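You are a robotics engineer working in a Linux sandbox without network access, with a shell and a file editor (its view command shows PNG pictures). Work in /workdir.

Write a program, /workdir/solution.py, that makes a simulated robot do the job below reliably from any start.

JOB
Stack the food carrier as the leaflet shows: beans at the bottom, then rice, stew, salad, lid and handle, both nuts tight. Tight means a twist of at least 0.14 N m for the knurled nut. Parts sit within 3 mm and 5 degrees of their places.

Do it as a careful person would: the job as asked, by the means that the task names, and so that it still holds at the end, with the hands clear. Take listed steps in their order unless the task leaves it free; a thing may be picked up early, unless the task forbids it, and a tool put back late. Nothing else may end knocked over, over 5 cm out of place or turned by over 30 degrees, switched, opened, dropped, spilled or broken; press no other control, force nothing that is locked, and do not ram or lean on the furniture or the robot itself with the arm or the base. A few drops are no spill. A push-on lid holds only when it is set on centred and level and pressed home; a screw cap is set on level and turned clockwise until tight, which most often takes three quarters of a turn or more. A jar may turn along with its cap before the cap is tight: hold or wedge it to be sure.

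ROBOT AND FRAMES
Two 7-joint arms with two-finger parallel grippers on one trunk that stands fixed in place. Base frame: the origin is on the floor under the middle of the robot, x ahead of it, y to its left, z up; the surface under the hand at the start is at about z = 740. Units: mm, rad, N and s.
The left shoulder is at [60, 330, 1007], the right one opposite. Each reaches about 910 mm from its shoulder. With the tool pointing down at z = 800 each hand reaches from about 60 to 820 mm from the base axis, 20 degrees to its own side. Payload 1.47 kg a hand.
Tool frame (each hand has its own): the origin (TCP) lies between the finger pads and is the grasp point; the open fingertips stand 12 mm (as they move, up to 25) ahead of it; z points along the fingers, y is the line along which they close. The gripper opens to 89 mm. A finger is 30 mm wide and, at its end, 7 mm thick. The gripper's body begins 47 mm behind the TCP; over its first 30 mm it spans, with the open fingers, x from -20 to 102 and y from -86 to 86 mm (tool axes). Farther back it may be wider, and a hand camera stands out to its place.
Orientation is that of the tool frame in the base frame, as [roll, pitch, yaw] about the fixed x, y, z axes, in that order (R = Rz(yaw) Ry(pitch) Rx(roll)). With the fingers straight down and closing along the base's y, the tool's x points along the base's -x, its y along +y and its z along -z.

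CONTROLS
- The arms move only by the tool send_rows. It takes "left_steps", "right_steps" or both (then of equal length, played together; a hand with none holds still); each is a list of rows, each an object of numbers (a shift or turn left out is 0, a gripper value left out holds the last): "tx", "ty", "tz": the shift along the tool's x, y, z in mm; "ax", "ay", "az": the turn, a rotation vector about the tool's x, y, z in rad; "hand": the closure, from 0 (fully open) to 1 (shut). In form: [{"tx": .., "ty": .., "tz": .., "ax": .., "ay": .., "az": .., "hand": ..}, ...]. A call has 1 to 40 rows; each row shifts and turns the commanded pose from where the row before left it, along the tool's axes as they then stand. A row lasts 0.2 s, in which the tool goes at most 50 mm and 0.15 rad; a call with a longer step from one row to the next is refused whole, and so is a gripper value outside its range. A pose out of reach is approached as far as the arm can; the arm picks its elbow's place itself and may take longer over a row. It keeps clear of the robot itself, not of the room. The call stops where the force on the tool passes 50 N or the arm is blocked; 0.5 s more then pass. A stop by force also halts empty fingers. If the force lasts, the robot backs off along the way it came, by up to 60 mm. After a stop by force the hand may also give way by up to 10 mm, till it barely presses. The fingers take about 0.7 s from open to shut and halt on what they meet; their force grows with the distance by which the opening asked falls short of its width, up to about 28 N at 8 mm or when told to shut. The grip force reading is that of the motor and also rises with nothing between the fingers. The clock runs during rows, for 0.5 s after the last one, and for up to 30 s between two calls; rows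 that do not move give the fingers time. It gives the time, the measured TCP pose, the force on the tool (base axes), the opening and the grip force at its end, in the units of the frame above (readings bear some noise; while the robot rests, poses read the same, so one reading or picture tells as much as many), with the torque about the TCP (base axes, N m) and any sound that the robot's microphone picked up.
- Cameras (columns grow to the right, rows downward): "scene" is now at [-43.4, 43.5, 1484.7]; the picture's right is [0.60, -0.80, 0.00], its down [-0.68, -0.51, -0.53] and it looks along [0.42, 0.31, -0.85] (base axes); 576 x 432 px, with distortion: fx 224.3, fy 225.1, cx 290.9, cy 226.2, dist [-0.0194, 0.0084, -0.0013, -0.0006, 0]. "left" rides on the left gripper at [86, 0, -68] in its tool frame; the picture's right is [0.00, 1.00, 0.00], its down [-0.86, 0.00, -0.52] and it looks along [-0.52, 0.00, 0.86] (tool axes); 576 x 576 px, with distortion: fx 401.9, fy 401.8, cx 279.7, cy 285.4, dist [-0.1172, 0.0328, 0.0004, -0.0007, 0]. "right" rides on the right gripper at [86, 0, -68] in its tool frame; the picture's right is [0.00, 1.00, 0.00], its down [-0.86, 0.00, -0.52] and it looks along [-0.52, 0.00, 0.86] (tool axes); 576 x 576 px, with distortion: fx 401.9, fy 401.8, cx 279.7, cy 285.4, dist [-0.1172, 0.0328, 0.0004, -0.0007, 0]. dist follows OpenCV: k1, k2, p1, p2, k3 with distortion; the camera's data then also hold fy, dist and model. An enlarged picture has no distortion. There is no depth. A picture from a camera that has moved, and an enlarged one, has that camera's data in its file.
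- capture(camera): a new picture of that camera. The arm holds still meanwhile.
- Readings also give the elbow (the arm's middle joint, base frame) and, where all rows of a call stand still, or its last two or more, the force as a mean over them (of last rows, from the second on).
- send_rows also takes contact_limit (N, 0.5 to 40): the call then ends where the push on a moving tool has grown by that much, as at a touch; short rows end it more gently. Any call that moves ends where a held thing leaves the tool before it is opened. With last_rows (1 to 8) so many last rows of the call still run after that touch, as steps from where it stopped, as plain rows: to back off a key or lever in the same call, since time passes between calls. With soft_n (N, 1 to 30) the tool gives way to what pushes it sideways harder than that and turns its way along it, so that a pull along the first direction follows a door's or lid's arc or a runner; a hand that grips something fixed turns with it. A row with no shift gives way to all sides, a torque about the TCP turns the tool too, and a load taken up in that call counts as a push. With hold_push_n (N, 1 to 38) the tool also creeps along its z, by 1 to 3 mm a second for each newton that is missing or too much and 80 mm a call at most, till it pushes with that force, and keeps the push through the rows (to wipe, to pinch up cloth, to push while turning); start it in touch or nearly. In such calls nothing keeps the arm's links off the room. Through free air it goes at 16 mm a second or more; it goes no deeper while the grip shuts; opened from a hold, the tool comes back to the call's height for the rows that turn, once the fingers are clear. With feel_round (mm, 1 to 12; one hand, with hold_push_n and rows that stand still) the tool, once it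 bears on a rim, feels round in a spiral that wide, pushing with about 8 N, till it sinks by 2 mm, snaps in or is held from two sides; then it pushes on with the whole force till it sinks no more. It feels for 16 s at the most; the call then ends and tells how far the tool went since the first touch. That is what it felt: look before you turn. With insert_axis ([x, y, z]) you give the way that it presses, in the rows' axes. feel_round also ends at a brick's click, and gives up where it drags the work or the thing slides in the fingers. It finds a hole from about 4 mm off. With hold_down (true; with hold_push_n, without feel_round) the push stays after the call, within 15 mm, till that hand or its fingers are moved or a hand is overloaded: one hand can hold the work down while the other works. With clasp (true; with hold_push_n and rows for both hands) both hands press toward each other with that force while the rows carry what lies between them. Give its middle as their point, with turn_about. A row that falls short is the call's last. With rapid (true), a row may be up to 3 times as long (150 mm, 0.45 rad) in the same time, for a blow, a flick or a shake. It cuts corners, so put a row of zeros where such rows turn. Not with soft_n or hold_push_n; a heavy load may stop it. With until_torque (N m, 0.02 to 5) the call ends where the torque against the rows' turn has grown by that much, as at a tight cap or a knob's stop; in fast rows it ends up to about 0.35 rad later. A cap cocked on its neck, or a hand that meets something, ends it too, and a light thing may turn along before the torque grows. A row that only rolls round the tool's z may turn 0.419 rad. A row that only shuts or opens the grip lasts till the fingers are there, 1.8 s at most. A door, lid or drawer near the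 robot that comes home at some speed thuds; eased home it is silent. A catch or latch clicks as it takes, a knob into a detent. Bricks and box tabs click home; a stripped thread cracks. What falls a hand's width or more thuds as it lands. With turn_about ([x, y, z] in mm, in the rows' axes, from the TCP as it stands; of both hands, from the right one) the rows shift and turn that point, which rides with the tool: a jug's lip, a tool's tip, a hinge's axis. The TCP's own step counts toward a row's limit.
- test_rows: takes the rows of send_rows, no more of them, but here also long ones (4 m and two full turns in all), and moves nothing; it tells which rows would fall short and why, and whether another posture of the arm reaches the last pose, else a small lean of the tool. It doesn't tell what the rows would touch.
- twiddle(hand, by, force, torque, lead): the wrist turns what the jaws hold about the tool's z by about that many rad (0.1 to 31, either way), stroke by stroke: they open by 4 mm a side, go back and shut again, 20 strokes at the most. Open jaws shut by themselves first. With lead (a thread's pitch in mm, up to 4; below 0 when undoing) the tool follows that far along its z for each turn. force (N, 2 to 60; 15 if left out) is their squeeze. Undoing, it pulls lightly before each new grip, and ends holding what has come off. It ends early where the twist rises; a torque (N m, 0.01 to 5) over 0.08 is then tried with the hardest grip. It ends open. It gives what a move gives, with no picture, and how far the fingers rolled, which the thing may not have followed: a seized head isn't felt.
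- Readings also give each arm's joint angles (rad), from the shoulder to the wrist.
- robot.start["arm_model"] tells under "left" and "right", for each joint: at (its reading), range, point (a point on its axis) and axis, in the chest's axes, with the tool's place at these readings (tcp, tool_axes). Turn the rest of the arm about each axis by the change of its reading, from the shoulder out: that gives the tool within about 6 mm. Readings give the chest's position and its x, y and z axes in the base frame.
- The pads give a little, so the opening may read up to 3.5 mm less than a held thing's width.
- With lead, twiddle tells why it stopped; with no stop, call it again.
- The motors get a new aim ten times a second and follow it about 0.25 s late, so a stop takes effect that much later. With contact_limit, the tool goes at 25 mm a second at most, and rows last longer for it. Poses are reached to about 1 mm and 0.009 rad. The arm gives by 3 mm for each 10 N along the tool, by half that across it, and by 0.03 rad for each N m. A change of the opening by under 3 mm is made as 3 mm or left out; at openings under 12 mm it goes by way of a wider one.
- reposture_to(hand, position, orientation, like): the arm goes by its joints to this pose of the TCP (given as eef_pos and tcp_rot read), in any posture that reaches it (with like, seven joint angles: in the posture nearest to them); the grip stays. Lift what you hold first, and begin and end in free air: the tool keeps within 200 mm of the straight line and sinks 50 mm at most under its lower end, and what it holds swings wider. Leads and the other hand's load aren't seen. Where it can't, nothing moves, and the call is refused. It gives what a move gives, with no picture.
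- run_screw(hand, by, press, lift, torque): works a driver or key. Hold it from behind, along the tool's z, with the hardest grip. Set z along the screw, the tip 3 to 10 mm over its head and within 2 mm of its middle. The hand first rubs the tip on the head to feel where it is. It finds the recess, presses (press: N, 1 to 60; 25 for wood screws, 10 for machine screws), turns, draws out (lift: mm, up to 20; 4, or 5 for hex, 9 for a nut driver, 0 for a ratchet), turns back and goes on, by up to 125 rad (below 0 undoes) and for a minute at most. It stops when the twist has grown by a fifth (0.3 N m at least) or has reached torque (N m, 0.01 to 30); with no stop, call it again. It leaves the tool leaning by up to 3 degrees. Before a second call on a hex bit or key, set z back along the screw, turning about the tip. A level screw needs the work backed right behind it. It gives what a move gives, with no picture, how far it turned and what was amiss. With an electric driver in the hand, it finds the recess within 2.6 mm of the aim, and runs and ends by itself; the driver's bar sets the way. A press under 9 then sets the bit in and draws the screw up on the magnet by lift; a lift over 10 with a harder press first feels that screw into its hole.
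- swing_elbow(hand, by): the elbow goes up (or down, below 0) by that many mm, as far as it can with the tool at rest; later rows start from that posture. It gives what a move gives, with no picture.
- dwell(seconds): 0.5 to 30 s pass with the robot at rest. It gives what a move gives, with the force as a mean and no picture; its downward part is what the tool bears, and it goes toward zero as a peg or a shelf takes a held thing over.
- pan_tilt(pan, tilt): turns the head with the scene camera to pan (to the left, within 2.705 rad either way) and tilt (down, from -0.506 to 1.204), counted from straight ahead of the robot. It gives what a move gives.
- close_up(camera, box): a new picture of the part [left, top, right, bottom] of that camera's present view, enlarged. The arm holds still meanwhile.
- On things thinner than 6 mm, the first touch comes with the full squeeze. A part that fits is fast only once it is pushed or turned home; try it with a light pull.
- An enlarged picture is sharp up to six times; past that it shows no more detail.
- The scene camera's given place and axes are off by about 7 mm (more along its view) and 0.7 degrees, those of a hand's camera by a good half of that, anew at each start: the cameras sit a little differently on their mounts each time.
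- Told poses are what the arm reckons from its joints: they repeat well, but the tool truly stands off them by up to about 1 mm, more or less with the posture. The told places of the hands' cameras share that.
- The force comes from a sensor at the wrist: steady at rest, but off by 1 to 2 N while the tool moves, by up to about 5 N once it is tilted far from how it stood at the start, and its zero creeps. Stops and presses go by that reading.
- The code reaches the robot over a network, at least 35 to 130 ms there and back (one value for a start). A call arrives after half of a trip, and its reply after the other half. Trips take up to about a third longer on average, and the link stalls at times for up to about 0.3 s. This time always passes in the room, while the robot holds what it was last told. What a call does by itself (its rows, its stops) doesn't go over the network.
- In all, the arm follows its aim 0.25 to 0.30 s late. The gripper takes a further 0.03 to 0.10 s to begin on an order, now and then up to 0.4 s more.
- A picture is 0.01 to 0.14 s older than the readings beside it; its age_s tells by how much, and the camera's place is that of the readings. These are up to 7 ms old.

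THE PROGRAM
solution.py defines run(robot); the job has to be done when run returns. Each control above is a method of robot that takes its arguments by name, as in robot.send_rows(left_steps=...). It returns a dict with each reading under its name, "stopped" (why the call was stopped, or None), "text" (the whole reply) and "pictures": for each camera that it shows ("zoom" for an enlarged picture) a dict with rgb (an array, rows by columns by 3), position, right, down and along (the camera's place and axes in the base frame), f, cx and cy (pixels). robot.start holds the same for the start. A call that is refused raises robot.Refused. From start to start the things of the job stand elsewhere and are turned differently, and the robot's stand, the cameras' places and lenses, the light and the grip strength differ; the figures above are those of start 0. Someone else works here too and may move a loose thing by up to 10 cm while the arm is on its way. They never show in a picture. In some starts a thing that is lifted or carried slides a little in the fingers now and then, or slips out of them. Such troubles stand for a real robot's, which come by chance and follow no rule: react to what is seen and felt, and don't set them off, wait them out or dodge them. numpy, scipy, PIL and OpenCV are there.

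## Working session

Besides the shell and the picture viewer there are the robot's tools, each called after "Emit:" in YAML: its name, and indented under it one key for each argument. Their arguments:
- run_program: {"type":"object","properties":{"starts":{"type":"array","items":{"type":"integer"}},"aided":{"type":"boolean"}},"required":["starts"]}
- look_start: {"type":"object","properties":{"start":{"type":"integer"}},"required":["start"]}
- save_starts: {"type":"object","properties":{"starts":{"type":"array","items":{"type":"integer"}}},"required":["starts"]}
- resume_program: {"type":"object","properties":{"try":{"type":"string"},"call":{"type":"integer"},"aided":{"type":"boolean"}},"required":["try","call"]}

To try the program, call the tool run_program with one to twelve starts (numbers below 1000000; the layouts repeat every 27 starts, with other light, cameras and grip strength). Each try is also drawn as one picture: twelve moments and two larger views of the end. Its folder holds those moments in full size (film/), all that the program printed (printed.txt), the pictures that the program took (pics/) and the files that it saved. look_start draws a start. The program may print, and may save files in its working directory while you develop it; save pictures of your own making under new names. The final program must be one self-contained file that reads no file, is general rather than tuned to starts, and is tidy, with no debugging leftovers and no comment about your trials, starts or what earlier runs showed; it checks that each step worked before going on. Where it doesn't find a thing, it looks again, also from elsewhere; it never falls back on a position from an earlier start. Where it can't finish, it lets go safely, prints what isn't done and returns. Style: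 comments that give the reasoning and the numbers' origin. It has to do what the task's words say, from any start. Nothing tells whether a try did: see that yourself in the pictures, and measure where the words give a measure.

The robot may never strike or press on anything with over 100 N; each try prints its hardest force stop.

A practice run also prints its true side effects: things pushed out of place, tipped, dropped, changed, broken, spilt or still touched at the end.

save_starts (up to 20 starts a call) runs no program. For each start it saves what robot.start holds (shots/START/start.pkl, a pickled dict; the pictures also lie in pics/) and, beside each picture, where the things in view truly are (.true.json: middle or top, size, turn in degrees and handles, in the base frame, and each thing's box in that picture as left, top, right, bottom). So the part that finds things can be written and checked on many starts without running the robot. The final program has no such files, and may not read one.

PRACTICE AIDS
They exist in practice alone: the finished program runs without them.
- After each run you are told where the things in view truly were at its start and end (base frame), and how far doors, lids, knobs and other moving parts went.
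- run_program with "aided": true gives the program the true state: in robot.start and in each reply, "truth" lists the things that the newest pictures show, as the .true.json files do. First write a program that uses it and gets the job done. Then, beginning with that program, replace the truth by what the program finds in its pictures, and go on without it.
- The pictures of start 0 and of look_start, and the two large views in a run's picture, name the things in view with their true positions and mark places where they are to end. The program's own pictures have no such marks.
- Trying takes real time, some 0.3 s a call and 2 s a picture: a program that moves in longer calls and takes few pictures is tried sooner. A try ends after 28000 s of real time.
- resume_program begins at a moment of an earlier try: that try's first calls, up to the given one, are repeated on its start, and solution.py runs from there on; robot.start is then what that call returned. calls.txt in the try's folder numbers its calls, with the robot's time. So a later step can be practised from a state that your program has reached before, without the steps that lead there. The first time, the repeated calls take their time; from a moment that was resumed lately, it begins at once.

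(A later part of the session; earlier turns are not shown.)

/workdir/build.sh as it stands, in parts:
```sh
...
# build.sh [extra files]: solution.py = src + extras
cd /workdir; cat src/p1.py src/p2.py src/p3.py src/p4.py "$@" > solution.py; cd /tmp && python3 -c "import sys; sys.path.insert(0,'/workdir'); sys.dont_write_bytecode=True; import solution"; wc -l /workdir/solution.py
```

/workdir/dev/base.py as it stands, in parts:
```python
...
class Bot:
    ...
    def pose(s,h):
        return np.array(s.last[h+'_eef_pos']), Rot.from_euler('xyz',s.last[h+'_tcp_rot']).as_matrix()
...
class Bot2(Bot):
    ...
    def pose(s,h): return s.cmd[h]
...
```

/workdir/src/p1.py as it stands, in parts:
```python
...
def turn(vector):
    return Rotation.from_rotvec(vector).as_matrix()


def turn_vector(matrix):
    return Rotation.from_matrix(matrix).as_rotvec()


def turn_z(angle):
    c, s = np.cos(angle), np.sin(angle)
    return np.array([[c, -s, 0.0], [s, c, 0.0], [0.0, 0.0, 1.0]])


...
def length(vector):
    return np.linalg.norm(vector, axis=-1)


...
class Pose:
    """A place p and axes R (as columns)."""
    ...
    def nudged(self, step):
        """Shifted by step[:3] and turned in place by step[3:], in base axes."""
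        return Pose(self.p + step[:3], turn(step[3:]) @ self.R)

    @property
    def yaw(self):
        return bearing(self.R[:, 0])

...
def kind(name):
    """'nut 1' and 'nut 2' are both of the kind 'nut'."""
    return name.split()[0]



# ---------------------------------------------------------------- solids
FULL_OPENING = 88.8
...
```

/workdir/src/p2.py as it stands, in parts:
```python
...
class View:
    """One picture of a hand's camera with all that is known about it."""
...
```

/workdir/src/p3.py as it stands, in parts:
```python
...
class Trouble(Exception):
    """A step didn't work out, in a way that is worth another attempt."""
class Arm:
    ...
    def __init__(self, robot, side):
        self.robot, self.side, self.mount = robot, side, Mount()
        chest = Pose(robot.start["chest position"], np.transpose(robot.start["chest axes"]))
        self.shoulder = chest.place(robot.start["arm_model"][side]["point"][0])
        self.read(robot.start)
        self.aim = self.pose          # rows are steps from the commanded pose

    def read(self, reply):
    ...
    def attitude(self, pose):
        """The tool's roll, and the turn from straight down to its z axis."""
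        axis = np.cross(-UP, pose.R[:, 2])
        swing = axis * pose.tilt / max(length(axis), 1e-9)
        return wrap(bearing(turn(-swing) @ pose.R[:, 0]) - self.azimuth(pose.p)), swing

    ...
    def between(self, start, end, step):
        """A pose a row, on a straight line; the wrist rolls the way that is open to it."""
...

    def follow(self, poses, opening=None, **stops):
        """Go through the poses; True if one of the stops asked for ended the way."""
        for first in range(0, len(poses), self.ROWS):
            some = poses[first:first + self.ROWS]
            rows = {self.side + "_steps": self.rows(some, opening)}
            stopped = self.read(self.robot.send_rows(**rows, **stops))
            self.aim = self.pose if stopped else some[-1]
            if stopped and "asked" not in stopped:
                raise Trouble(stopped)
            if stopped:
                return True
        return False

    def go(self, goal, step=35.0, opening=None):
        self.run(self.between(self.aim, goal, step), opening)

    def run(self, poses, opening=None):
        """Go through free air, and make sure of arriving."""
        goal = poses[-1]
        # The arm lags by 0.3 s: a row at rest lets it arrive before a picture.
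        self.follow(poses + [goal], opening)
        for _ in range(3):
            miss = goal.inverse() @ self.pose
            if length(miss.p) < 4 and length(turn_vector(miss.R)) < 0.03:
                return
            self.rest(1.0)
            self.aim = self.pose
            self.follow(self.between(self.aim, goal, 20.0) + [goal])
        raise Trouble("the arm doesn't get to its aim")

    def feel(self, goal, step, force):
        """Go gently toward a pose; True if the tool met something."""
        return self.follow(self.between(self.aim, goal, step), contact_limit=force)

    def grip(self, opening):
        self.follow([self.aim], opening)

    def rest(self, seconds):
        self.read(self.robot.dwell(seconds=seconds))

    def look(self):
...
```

View /workdir/runs/011_start2/film.png

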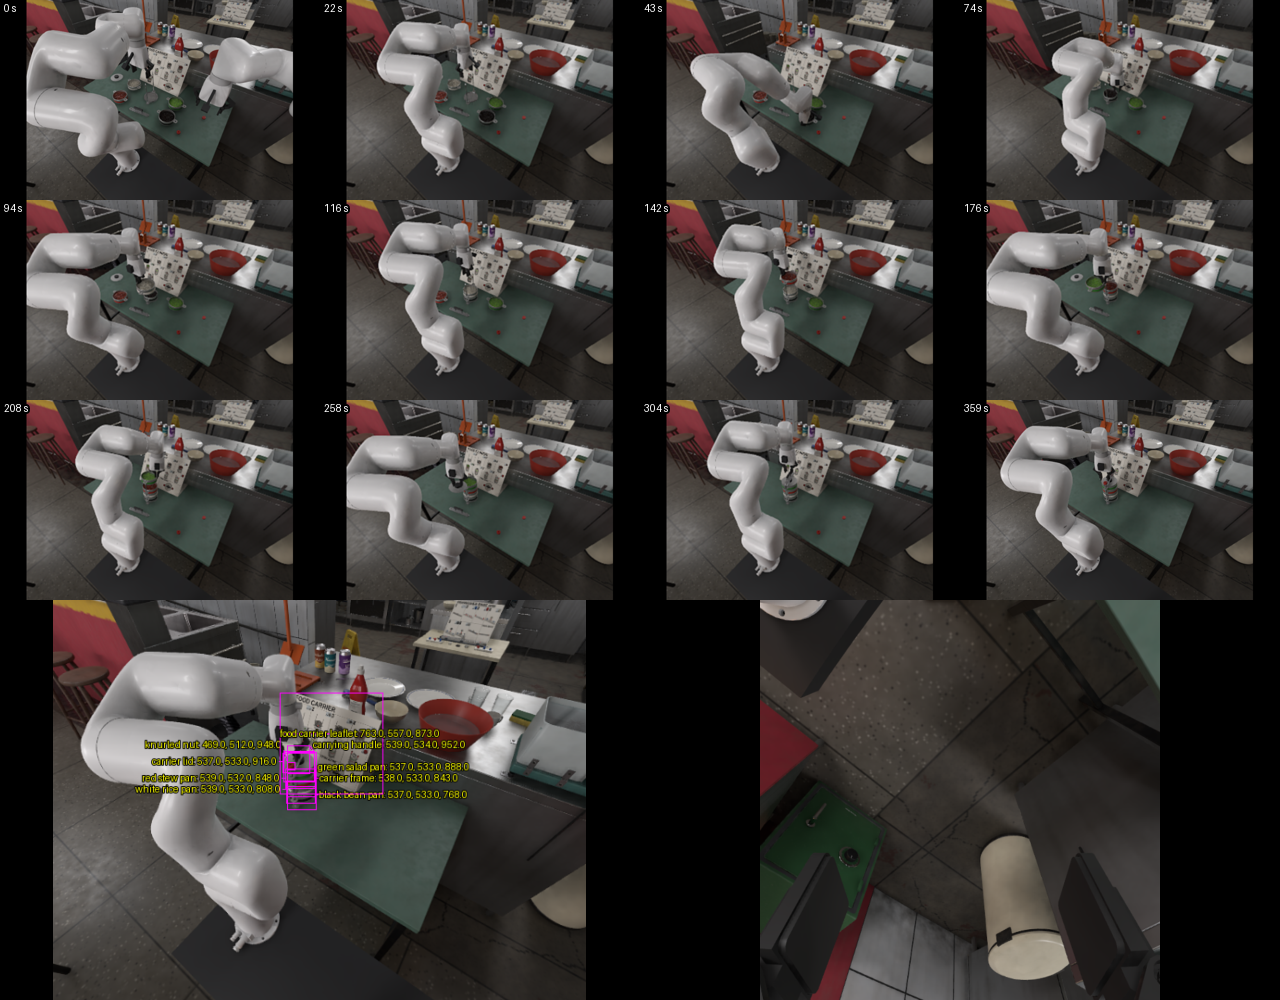

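```bash
cd /workdir && for s in 0 13; do echo == $s; cut -c1-170 runs/011_start$s/log.txt | grep -v "fit refresh" | grep -n -B7 -A3 -E "left the tool|PRINT" | grep -v ">>" | sed 's/truth.*\(beans([^)]*)\).*/T \1/' | head -70; done
```

```text
== 0
39-[ 26    56]    fit see_load beans q0.70 s0.36 at [674.8 592.1 961.1] yaw103.0 tilt1.6 d [ 0.7 -0.3 -2.7] [1.2 0.3 1.4] ov3
40-[ 26    56]    fit see_load beans q0.85 s0.37 at [671.  591.7 960.5] yaw104.9 tilt3.6 d [-3.1 -0.7 -3.3] [0.7 3.5 3.3] ov4
41-[ 27    59] send_rows 11  [656.2, 423.1, 1016.7] J7 -1.169 F [-0.1, 0.0, -3.2] M [-0.07, 0.1, -0.01] w 6.0 
42-[ 28    59]    T beans(693,442,895,y107,t26)
43-[ 28    59]    fit see_load beans q0.25 s0.39 at [700.6 448.5 958.1] yaw103.3 tilt3.8 d [-0.6 -2.1 -0.7] [ 1.2  0.1 -1.9] ov5
44-[ 28    59]    fit see_load beans q0.30 s0.41 at [702.5 448.8 956.6] yaw102.2 tilt3.5 d [ 1.3 -1.7 -2.1] [ 1.1 -0.2 -3. ] ov6
45-[ 28    59]    fit see_load beans q0.26 s0.37 at [706.9 446.  964.3] yaw101.8 tilt3.6 d [ 5.7 -4.6  5.5] [ 2.5 -1.1 -3.4] ov7
46:[ 28    59] PRINT beans: the beans doesn't lie in the fingers as it should
49:[ 29    62] send_rows 10  [639.3, 509.5, 1023.3] J7 -1.365 F [-0.2, -0.2, 0.1] M [0.02, -0.03, 0.0] w 0.0 stopped in row 7 (left hand): the held thing left the tool; the 
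50:[ 29    62] PRINT beans: stopped in row 7 (left hand): the held thing left the tool; the commanded pose is now the measured one
53-[ 30    65] send_rows 12  [553.6, 483.1, 1120.7] J7 0.003 F [0.0, -0.2, 0.4] M [0.02, 0.01, 0.0] w 88.8 
--
66-[ 43    84]    T beans(726,466,732,y87,t12)
67-[ 44    87] send_rows 11  [673.8, 664.6, 1120.2] J7 -0.03 F [-0.1, -0.2, 0.0] M [0.03, -0.03, 0.0] w 88.8 
68-[ 45    87]    T beans(726,466,732,y87,t12)
69-[ 46    91] send_rows 13  [744.7, 191.2, 1120.4] J7 0.044 F [-0.1, -0.2, 0.1] M [0.04, -0.01, 0.02] w 88.8 
70-[ 47    91]    T beans(726,466,732,y87,t12)
71-[ 48    94] send_rows 11  [478.7, -101.4, 1120.4] J7 0.017 F [-0.1, 0.2, 0.1] M [-0.03, 0.01, -0.01] w 88.8 
72-[ 49    94]    T beans(726,466,732,y87,t12)
73:[ 49    94] PRINT beans: the beans is nowhere to be seen
76-[ 50    98] send_rows 16  [555.5, 483.5, 1118.8] J7 0.014 F [-0.1, -0.2, 0.0] M [0.03, -0.03, 0.01] w 88.8 
--
89-[ 63   115]    T beans(726,466,732,y87,t12)
90-[ 64   119] send_rows 11  [673.7, 664.7, 1118.2] J7 -0.037 F [-0.3, -0.2, -0.1] M [0.03, -0.05, -0.01] w 88.8 
91-[ 65   119]    T beans(726,466,732,y87,t12)
92-[ 66   124] send_rows 13  [747.0, 192.1, 1119.3] J7 0.045 F [0.0, -0.1, -0.1] M [0.01, -0.01, 0.01] w 88.8 
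93-[ 67   124]    T beans(726,466,732,y87,t12)
94-[ 68   127] send_rows 11  [476.4, -99.5, 1119.3] J7 0.003 F [0.0, -0.1, 0.3] M [0.02, 0.02, 0.01] w 88.8 
95-[ 69   127]    T beans(726,466,732,y87,t12)
96:[ 69   127] PRINT beans: the beans is nowhere to be seen
99-[ 70   130] send_rows 15  [554.9, 482.7, 1120.6] J7 0.016 F [-0.4, -0.1, 0.3] M [0.0, -0.04, -0.01] w 88.8 
--
112-[ 83   150]    T beans(726,466,732,y87,t12)
113-[ 84   154] send_rows 10  [673.5, 666.7, 1120.5] J7 -0.052 F [-0.1, -0.3, -0.2] M [0.04, -0.04, 0.02] w 88.8 
114-[ 85   154]    T beans(726,466,732,y87,t12)
115-[ 86   157] send_rows 13  [745.1, 190.0, 1120.1] J7 0.028 F [-0.1, 0.1, -0.1] M [-0.03, -0.03, 0.0] w 88.8 
116-[ 87   157]    T beans(726,466,732,y87,t12)
117-[ 88   161] send_rows 11  [480.2, -100.8, 1120.1] J7 0.01 F [-0.2, 0.1, 0.1] M [-0.02, -0.03, 0.01] w 88.8 
118-[ 89   161]    T beans(726,466,732,y87,t12)
119:[ 89   161] PRINT beans: the beans is nowhere to be seen
122-[ 90   165] send_rows 15  [553.8, 482.7, 1119.7] J7 0.049 F [-0.4, -0.1, 0.1] M [0.01, -0.05, -0.01] w 88.8 
--
135-[103   183]    T beans(726,466,732,y87,t12)
136-[104   186] send_rows 10  [674.5, 666.3, 1119.1] J7 -0.054 F [-0.4, -0.3, 0.1] M [0.04, -0.06, -0.01] w 88.8 
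137-[105   186]    T beans(726,466,732,y87,t12)
138-[106   189] send_rows 13  [744.3, 190.7, 1122.4] J7 0.012 F [-0.2, 0.0, -0.3] M [-0.01, -0.05, -0.01] w 88.8 
139-[107   189]    T beans(726,466,732,y87,t12)
140-[108   192] send_rows 11  [478.0, -100.3, 1120.5] J7 0.007 F [0.0, -0.1, 0.1] M [0.01, -0.01, 0.0] w 88.8 
141-[109   192]    T beans(726,466,732,y87,t12)
142:[109   192] PRINT beans: the beans is nowhere to be seen
145-[110   197] send_rows 15  [554.0, 482.7, 1120.5] J7 0.052 F [-0.4, -0.2, -0.2] M [0.04, -0.07, 0.0] w 88.8 
--
158-[123   213]    T beans(726,466,732,y87,t12)
159-[124   216] send_rows 10  [674.0, 665.9, 1119.7] J7 -0.07 F [-0.7, -0.2, 0.0] M [0.03, -0.1, -0.02] w 88.8 
160-[125   216]    T beans(726,466,732,y87,t12)
161-[126   220] send_rows 13  [746.2, 190.8, 1118.2] J7 0.021 F [-0.5, -0.2, 0.0] M [0.01, -0.07, 0.02] w 88.8 
162-[127   220]    T beans(726,466,732,y87,t12)
163-[128   223] send_rows 11  [477.8, -100.2, 1118.7] J7 -0.002 F [-0.3, -0.2, 0.0] M [0.01, -0.04, 0.02] w 88.8 
164-[129   223]    T beans(726,466,732,y87,t12)
165:[129   223] PRINT beans: the beans is nowhere to be seen
168-[130   228] send_rows 15  [551.6, 482.1, 1119.5] J7 0.066 F [-0.6, -0.4, -0.1] M [0.05, -0.09, 0.01] w 88.8 
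--
181-[143   246]    T beans(726,466,732,y87,t12)
182-[144   249] send_rows 11  [675.9, 667.3, 1118.6] J7 -0.075 F [-0.3, -0.1, -0.4] M [0.04, -0.08, -0.01] w 88.8 
183-[145   249]    T beans(726,466,732,y87,t12)
184-[146   254] send_rows 13  [745.4, 192.6, 1117.4] J7 0.002 F [-0.3, -0.3, -0.2] M [0.03, -0.06, 0.03] w 88.8 
185-[147   254]    T beans(726,466,732,y87,t12)
186-[148   257] send_rows 11  [478.0, -101.4, 1120.2] J7 0.014 F [-0.3, 0.0, -0.2] M [-0.03, -0.05, 0.02] w 88.8 
187-[149   257]    T beans(726,466,732,y87,t12)
188:[149   257] PRINT beans: the beans is nowhere to be seen
== 13
25-[ 17    40] send_rows 5  [489.8, 126.4, 834.2] J7 -0.941 F [0.0, 0.1, -0.1] M [-0.02, 0.0, 0.0] w 26.4 
26-[ 18    40]    T beans(545,134,740,y80,t0)
27-[ 18    40]    fit pick beans q0.95 s0.60 at [545.6 134.9 740.6] yaw80.1 tilt0.0 d [-0.  -0.1  0.6] [ 0.   0.  -0.1] ov2
28-[ 19    42] send_rows 2  [490.1, 127.2, 824.9] J7 -0.937 F [0.0, 0.2, 0.0] M [-0.03, -0.01, 0.0] w 26.4 
29-[ 20    43] send_rows 6 {'contact_limit': 4.0} [490.5, 127.7, 794.7] J7 -0.922 F [0.1, 0.0, 0.0] M [-0.01, 0.01, 0.0] w 26.4 
30-[ 21    44] send_rows 1  [490.5, 127.6, 794.9] J7 -0.922 F [0.0, 0.1, 0.0] M [-0.01, 0.0, 0.0] w 26.4 
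31-[ 22    45] send_rows 1  [490.5, 127.7, 794.9] J7 -0.92 F [0.0, 0.3, 0.1] M [0.02, -0.01, 0.04] w 4.5 
32:[ 23    47] send_rows 5  [489.6, 127.4, 810.9] J7 -0.929 F [0.1, 0.1, 0.0] M [-0.02, 0.0, 0.0] w 0.0 stopped in row 5 (left hand): the held thing left the tool; the comma
33:[ 23    47] PRINT beans: stopped in row 5 (left hand): the held thing left the tool; the commanded pose is now the measured one
36-[ 24    51] send_rows 16  [407.8, 165.7, 1119.8] J7 -0.192 F [-0.1, 0.1, -0.4] M [-0.02, -0.02, -0.03] w 88.8 
--
265-[132   219] send_rows 6 {'contact_limit': 6.0} [672.1, 325.7, 948.6] J7 0.323 F [-0.3, -0.1, -0.3] M [-0.05, 0.01, 0.01] w 4.8 stopped in row 4 (left hand): the force on 
266-[132   219] << lower 20.860712952370932
268-[133   221] send_rows 28 {'contact_limit': 6.0} [671.9, 325.5, 947.5] J7 0.33 F [-0.6, -0.2, 0.4] M [-0.04, -0.14, 0.02] w 4.8 stopped in row 6 (left hand): the force on 
269-[133   221] << lower 32.059352944817874
270-[134   224] send_rows 9  [672.3, 326.9, 1006.1] J7 0.312 F [-0.6, 0.2, -1.6] M [-0.11, -0.09, -0.01] w 4.8 
271:[134   224] PRINT salad: the salad sticks 30 mm over its seat
274-[135   226] send_rows 10  [532.6, 365.9, 1017.2] J7 0.234 F [-0.3, 0.3, -1.2] M [-0.12, -0.08, 0.0] w 4.8 
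--
301-[149   241] send_rows 6 {'contact_limit': 6.0} [670.8, 326.0, 953.7] J7 0.316 F [1.6, -0.2, 2.2] M [0.08, 0.23, -0.06] w 4.8 stopped in row 4 (left hand): the force on th
302-[149   241] << lower 27.02000942661141
304-[150   248] send_rows 33 {'contact_limit': 6.0} [672.1, 324.6, 921.5] J7 0.323 F [-0.4, 0.2, 0.3] M [-0.06, -0.09, 0.04] w 4.8 stopped in row 31 (left hand): the force on
305-[150   248] << lower 6.391116198942882
306-[151   251] send_rows 12  [672.5, 325.1, 1005.9] J7 0.312 F [-0.3, 0.3, -1.5] M [-0.12, -0.08, -0.01] w 4.8 
307:[151   251] PRINT salad: the salad sticks 4 mm over its seat
310-[152   253] send_rows 10  [531.9, 366.8, 1016.9] J7 0.244 F [-0.3, 0.3, -1.4] M [-0.13, -0.09, -0.01] w 4.8 
--
381-[186   303] send_rows 1  [597.3, 679.9, 777.2] J7 -0.113 F [-0.3, 0.3, 0.1] M [-0.04, -0.06, 0.0] w 61.5 
382-[187   305] send_rows 1  [597.3, 680.0, 777.3] J7 -0.112 F [-0.1, 0.2, 0.1] M [-0.02, -0.04, 0.0] w 41.7 
383-[188   306] send_rows 5  [597.1, 680.3, 792.8] J7 -0.11 F [-0.3, 0.2, -0.8] M [-0.03, -0.06, -0.01] w 41.7 
384-[189   306]    T beans(654,377,745,y178,t0)
385-[189   306]    fit see_load lid q0.98 s0.78 at [596.5 680.1 755.9] yaw-6.8 tilt0.1 d [-0.5 -0.1 -0.9] [-0.4 -0.2  0. ] ov85
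388:[190   308] send_rows 23  [596.4, 680.0, 883.9] J7 -0.094 F [-0.3, 0.5, 0.0] M [-0.08, -0.06, -0.01] w 0.0 stopped in row 5 (left hand): the held thing left the tool; the
389:[190   308] PRINT lid: stopped in row 5 (left hand): the held thing left the tool; the commanded pose is now the measured one
392-[191   310] send_rows 9  [521.1, 630.4, 1120.7] J7 0.051 F [-0.2, 0.3, -0.2] M [-0.04, -0.04, -0.05] w 88.8 
--
608-[295   449] send_rows 7  [583.4, 379.8, 974.3] J7 0.082 F [-0.4, 0.2, 0.3] M [-0.02, -0.08, 0.0] w 24.0 
609-[296   449]    T beans(654,377,745,y178,t0)
610-[296   449]    fit see_load nut q0.93 s0.64 at [584.  380.  949.5] yaw36.2 tilt0.2 d [ 0. -0.  0.] [-0.   0.1 -0. ] ov142
612-[297   452] send_rows 9 {'contact_limit': 3.0} [583.8, 379.6, 969.4] J7 0.099 F [-0.8, 0.3, 0.6] M [-0.02, -0.05, 0.0] w 24.0 stopped in row 8 (left hand): the force on t
613-[297   452] << lower 3.7558319371876223
614-[298   453] send_rows 4  [583.5, 379.6, 981.8] J7 0.094 F [-0.3, 0.2, 0.0] M [-0.03, -0.08, -0.01] w 24.0 
615:[298   453] PRINT nut 2: the nut missed the rods
618-[299   455] send_rows 7  [528.7, 376.7, 1021.6] J7 -0.026 F [-0.4, 0.2, 0.2] M [-0.02, -0.09, 0.0] w 24.0 
```

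```bash
cd /workdir && cp -r src src_v1 && python3 - <<'EOF'
import re
p=open('src/p1.py').read()
p=p.replace('''        return Pose(self.p + step[:3], turn(step[3:]) @ self.R)
''','''        return Pose(self.p + step[:3], turn(step[3:]) @ self.R)

    def step_to(self, other):
        return np.append(other.p - self.p, turn_vector(other.R @ self.R.T))
''')
p=p.replace('''    return name.split()[0]



''','''    return name.split()[0]


''')
open('src/p1.py','w').write(p)

p=open('src/p3.py').read()
p=p.replace('''        self.aim = self.pose          # rows are steps from the commanded pose
''','''        # Rows are steps from the commanded pose, which is never told: `aim` is
        # the estimate of it, and `fixes` counts the readings that it rests on.
        self.aim, self.fixes = self.pose, 1
''')
a=p.index('    def follow(self'); 
p=p[:a]+'''    def follow(self, poses, opening=None, **stops):
        """Go through the poses; True if one of the stops asked for ended the way."""
        for first in range(0, len(poses), self.ROWS):
            some = poses[first:first + self.ROWS]
            rows = {self.side + "_steps": self.rows(some, opening)}
            stopped = self.read(self.robot.send_rows(**rows, **stops))
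            if not stopped:
                self.aim = some[-1]
                continue
            if "row's line" in stopped:
                self.aim = self.nearest_on([self.aim] + some)
            else:
                self.aim, self.fixes = self.pose, 1
            if "asked" not in stopped:
                raise Trouble(stopped.split(";")[0])
            return True
        return False

    def nearest_on(self, way):
        """The pose on this way that is nearest to the tool."""
        weights, best = np.repeat([1.0, 100.0], 3) ** 2, []      # a rad counts as 100 mm
        for before, after in zip(way, way[1:]):
            step, gone = before.step_to(after), before.step_to(self.pose)
            share = np.clip(gone * step @ weights / max(step ** 2 @ weights, 1e-9), 0, 1)
            best.append(((gone - share * step) ** 2 @ weights, before.nudged(share * step)))
        return min(best, key=lambda pair: pair[0])[1]

    def go(self, goal, step=35.0, opening=None):
        self.run(self.between(self.aim, goal, step), opening)

    def run(self, poses, opening=None):
        """Go through free air, and make sure of arriving."""
        goal = poses[-1]
        # The arm lags by 0.3 s: a row at rest lets it arrive before a picture.
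        self.follow(poses + [goal], opening)
        for _ in range(3):
            miss = self.pose.step_to(goal)
            if length(miss[:3]) < 4 and length(miss[3:]) < 0.03:
                return
            self.rest(1.0)
            self.aim, self.fixes = self.pose, 1
            self.follow(self.between(self.aim, goal, 20.0) + [goal])
        raise Trouble("the arm doesn't get to its aim")

    def feel(self, goal, step, force):
        """Go gently toward a pose; True if the tool met something."""
        return self.follow(self.between(self.aim, goal, step), contact_limit=force)

    def spin(self, roll, step=ROW_ROLL, **stops):
        """Turn the tool about its own z to this roll."""
        by = self.attitude(self.aim)[0] - roll
        count = int(abs(by) / step) + 1
        poses = [self.aim @ Pose([0, 0, 0], turn_z(by * (row + 1) / count)) for row in range(count)]
        return self.follow(poses + poses[-1:], **stops)

    def grip(self, opening):
        self.follow([self.aim], opening)

    def rest(self, seconds):
        self.read(self.robot.dwell(seconds=seconds))

    def look(self):
        picture = self.robot.capture(camera=self.side)["pictures"][self.side]
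        view = View(picture, self.mount, self.pose, self.opening)
        # The tool stops up to 1 mm off its aim, now here, now there.  Chasing
        # that would double it, so the aim follows the mean of the last few.
        self.pose, self.fixes = view.tool, min(self.fixes + 1, 4)
        self.aim = self.aim.nudged(self.aim.step_to(self.pose) / self.fixes)
        return view
'''
open('src/p3.py','w').write(p)
EOF
grep -h -o "stopped in row[^\"]*" runs/0*/printed.txt runs/0*/log.txt 2>/dev/null | sed 's/row [0-9]*/row N/' | cut -c1-260 | sort | uniq -c | sort -rn | head; grep -h -i "twist\|torque" runs/008_start1/printed.txt | cut -c1-400 | head -5
```

```text
     26 stopped in row N (left hand): the force on the tool changed by as much as was asked; the 
     14 stopped in row N (left hand): the force on the tool changed by as much as was asked; the c
      6 stopped in row N (left hand): the held thing left the tool; the commanded pose is now the measured one
      3 stopped in row N (left hand): the held thing left the tool; the commanded pose is now the 
      1 stopped in row N (left hand): the held thing left the tool; the commanded pose is now the measured one t 187.6
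      1 stopped in row N (left hand): the held thing left the tool; the commanded pose is now the measured one t 185.9
      1 stopped in row N (left hand): the force on the tool changed by as much as was asked; the commanded pose now lies on the row's line, as far along as the tool got t 72.8
      1 stopped in row N (left hand): the force on the tool changed by as much as was asked; the commanded pose now lies on the row's line, as far along as the tool got t 51.3
      1 stopped in row N (left hand): the force on the tool changed by as much as was asked; the commanded pose now lies on the row's line, as far along as the tool got t 430.6
      1 stopped in row N (left hand): the force on the tool changed by as much as was asked; the commanded pose now lies on the row's line, as far along as the tool got t 39.8
 {'stopped': 'the twist at the wrist rose to the torque asked for', 'clock': 407.9, 'left_eef_pos': [591.9, 409.5, 965.2], 'left_tcp_rot': [3.14, 0.007, -2.21], 'left_force': [0.1, 0.0, 0.1], 'left_mean force': [-0.08, -0.03, -0.05], 'left_moment': [0.01, 0.0, 0.0], 'left_grip_width': 37.6, 'left_finger_force': 0.1, 'left_joint angles': [-0.97, 0.356, 0.953, 1.758, -0.318, 1.187, -2.138], 'left_el
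 {'stopped': 'the twist at the wrist rose to the torque asked for', 'clock': 597.8, 'left_eef_pos': [587.9, 553.2, 963.8], 'left_tcp_rot': [-3.14, 0.014, 0.419], 'left_force': [0.0, -0.2, 0.0], 'left_mean force': [-0.07, -0.14, 0.0], 'left_moment': [0.03, -0.03, 0.0], 'left_grip_width': 37.6, 'left_finger_force': 0.0, 'left_joint angles': [-0.264, 0.367, -0.166, 1.576, 0.061, 1.218, -0.019], 'left
```

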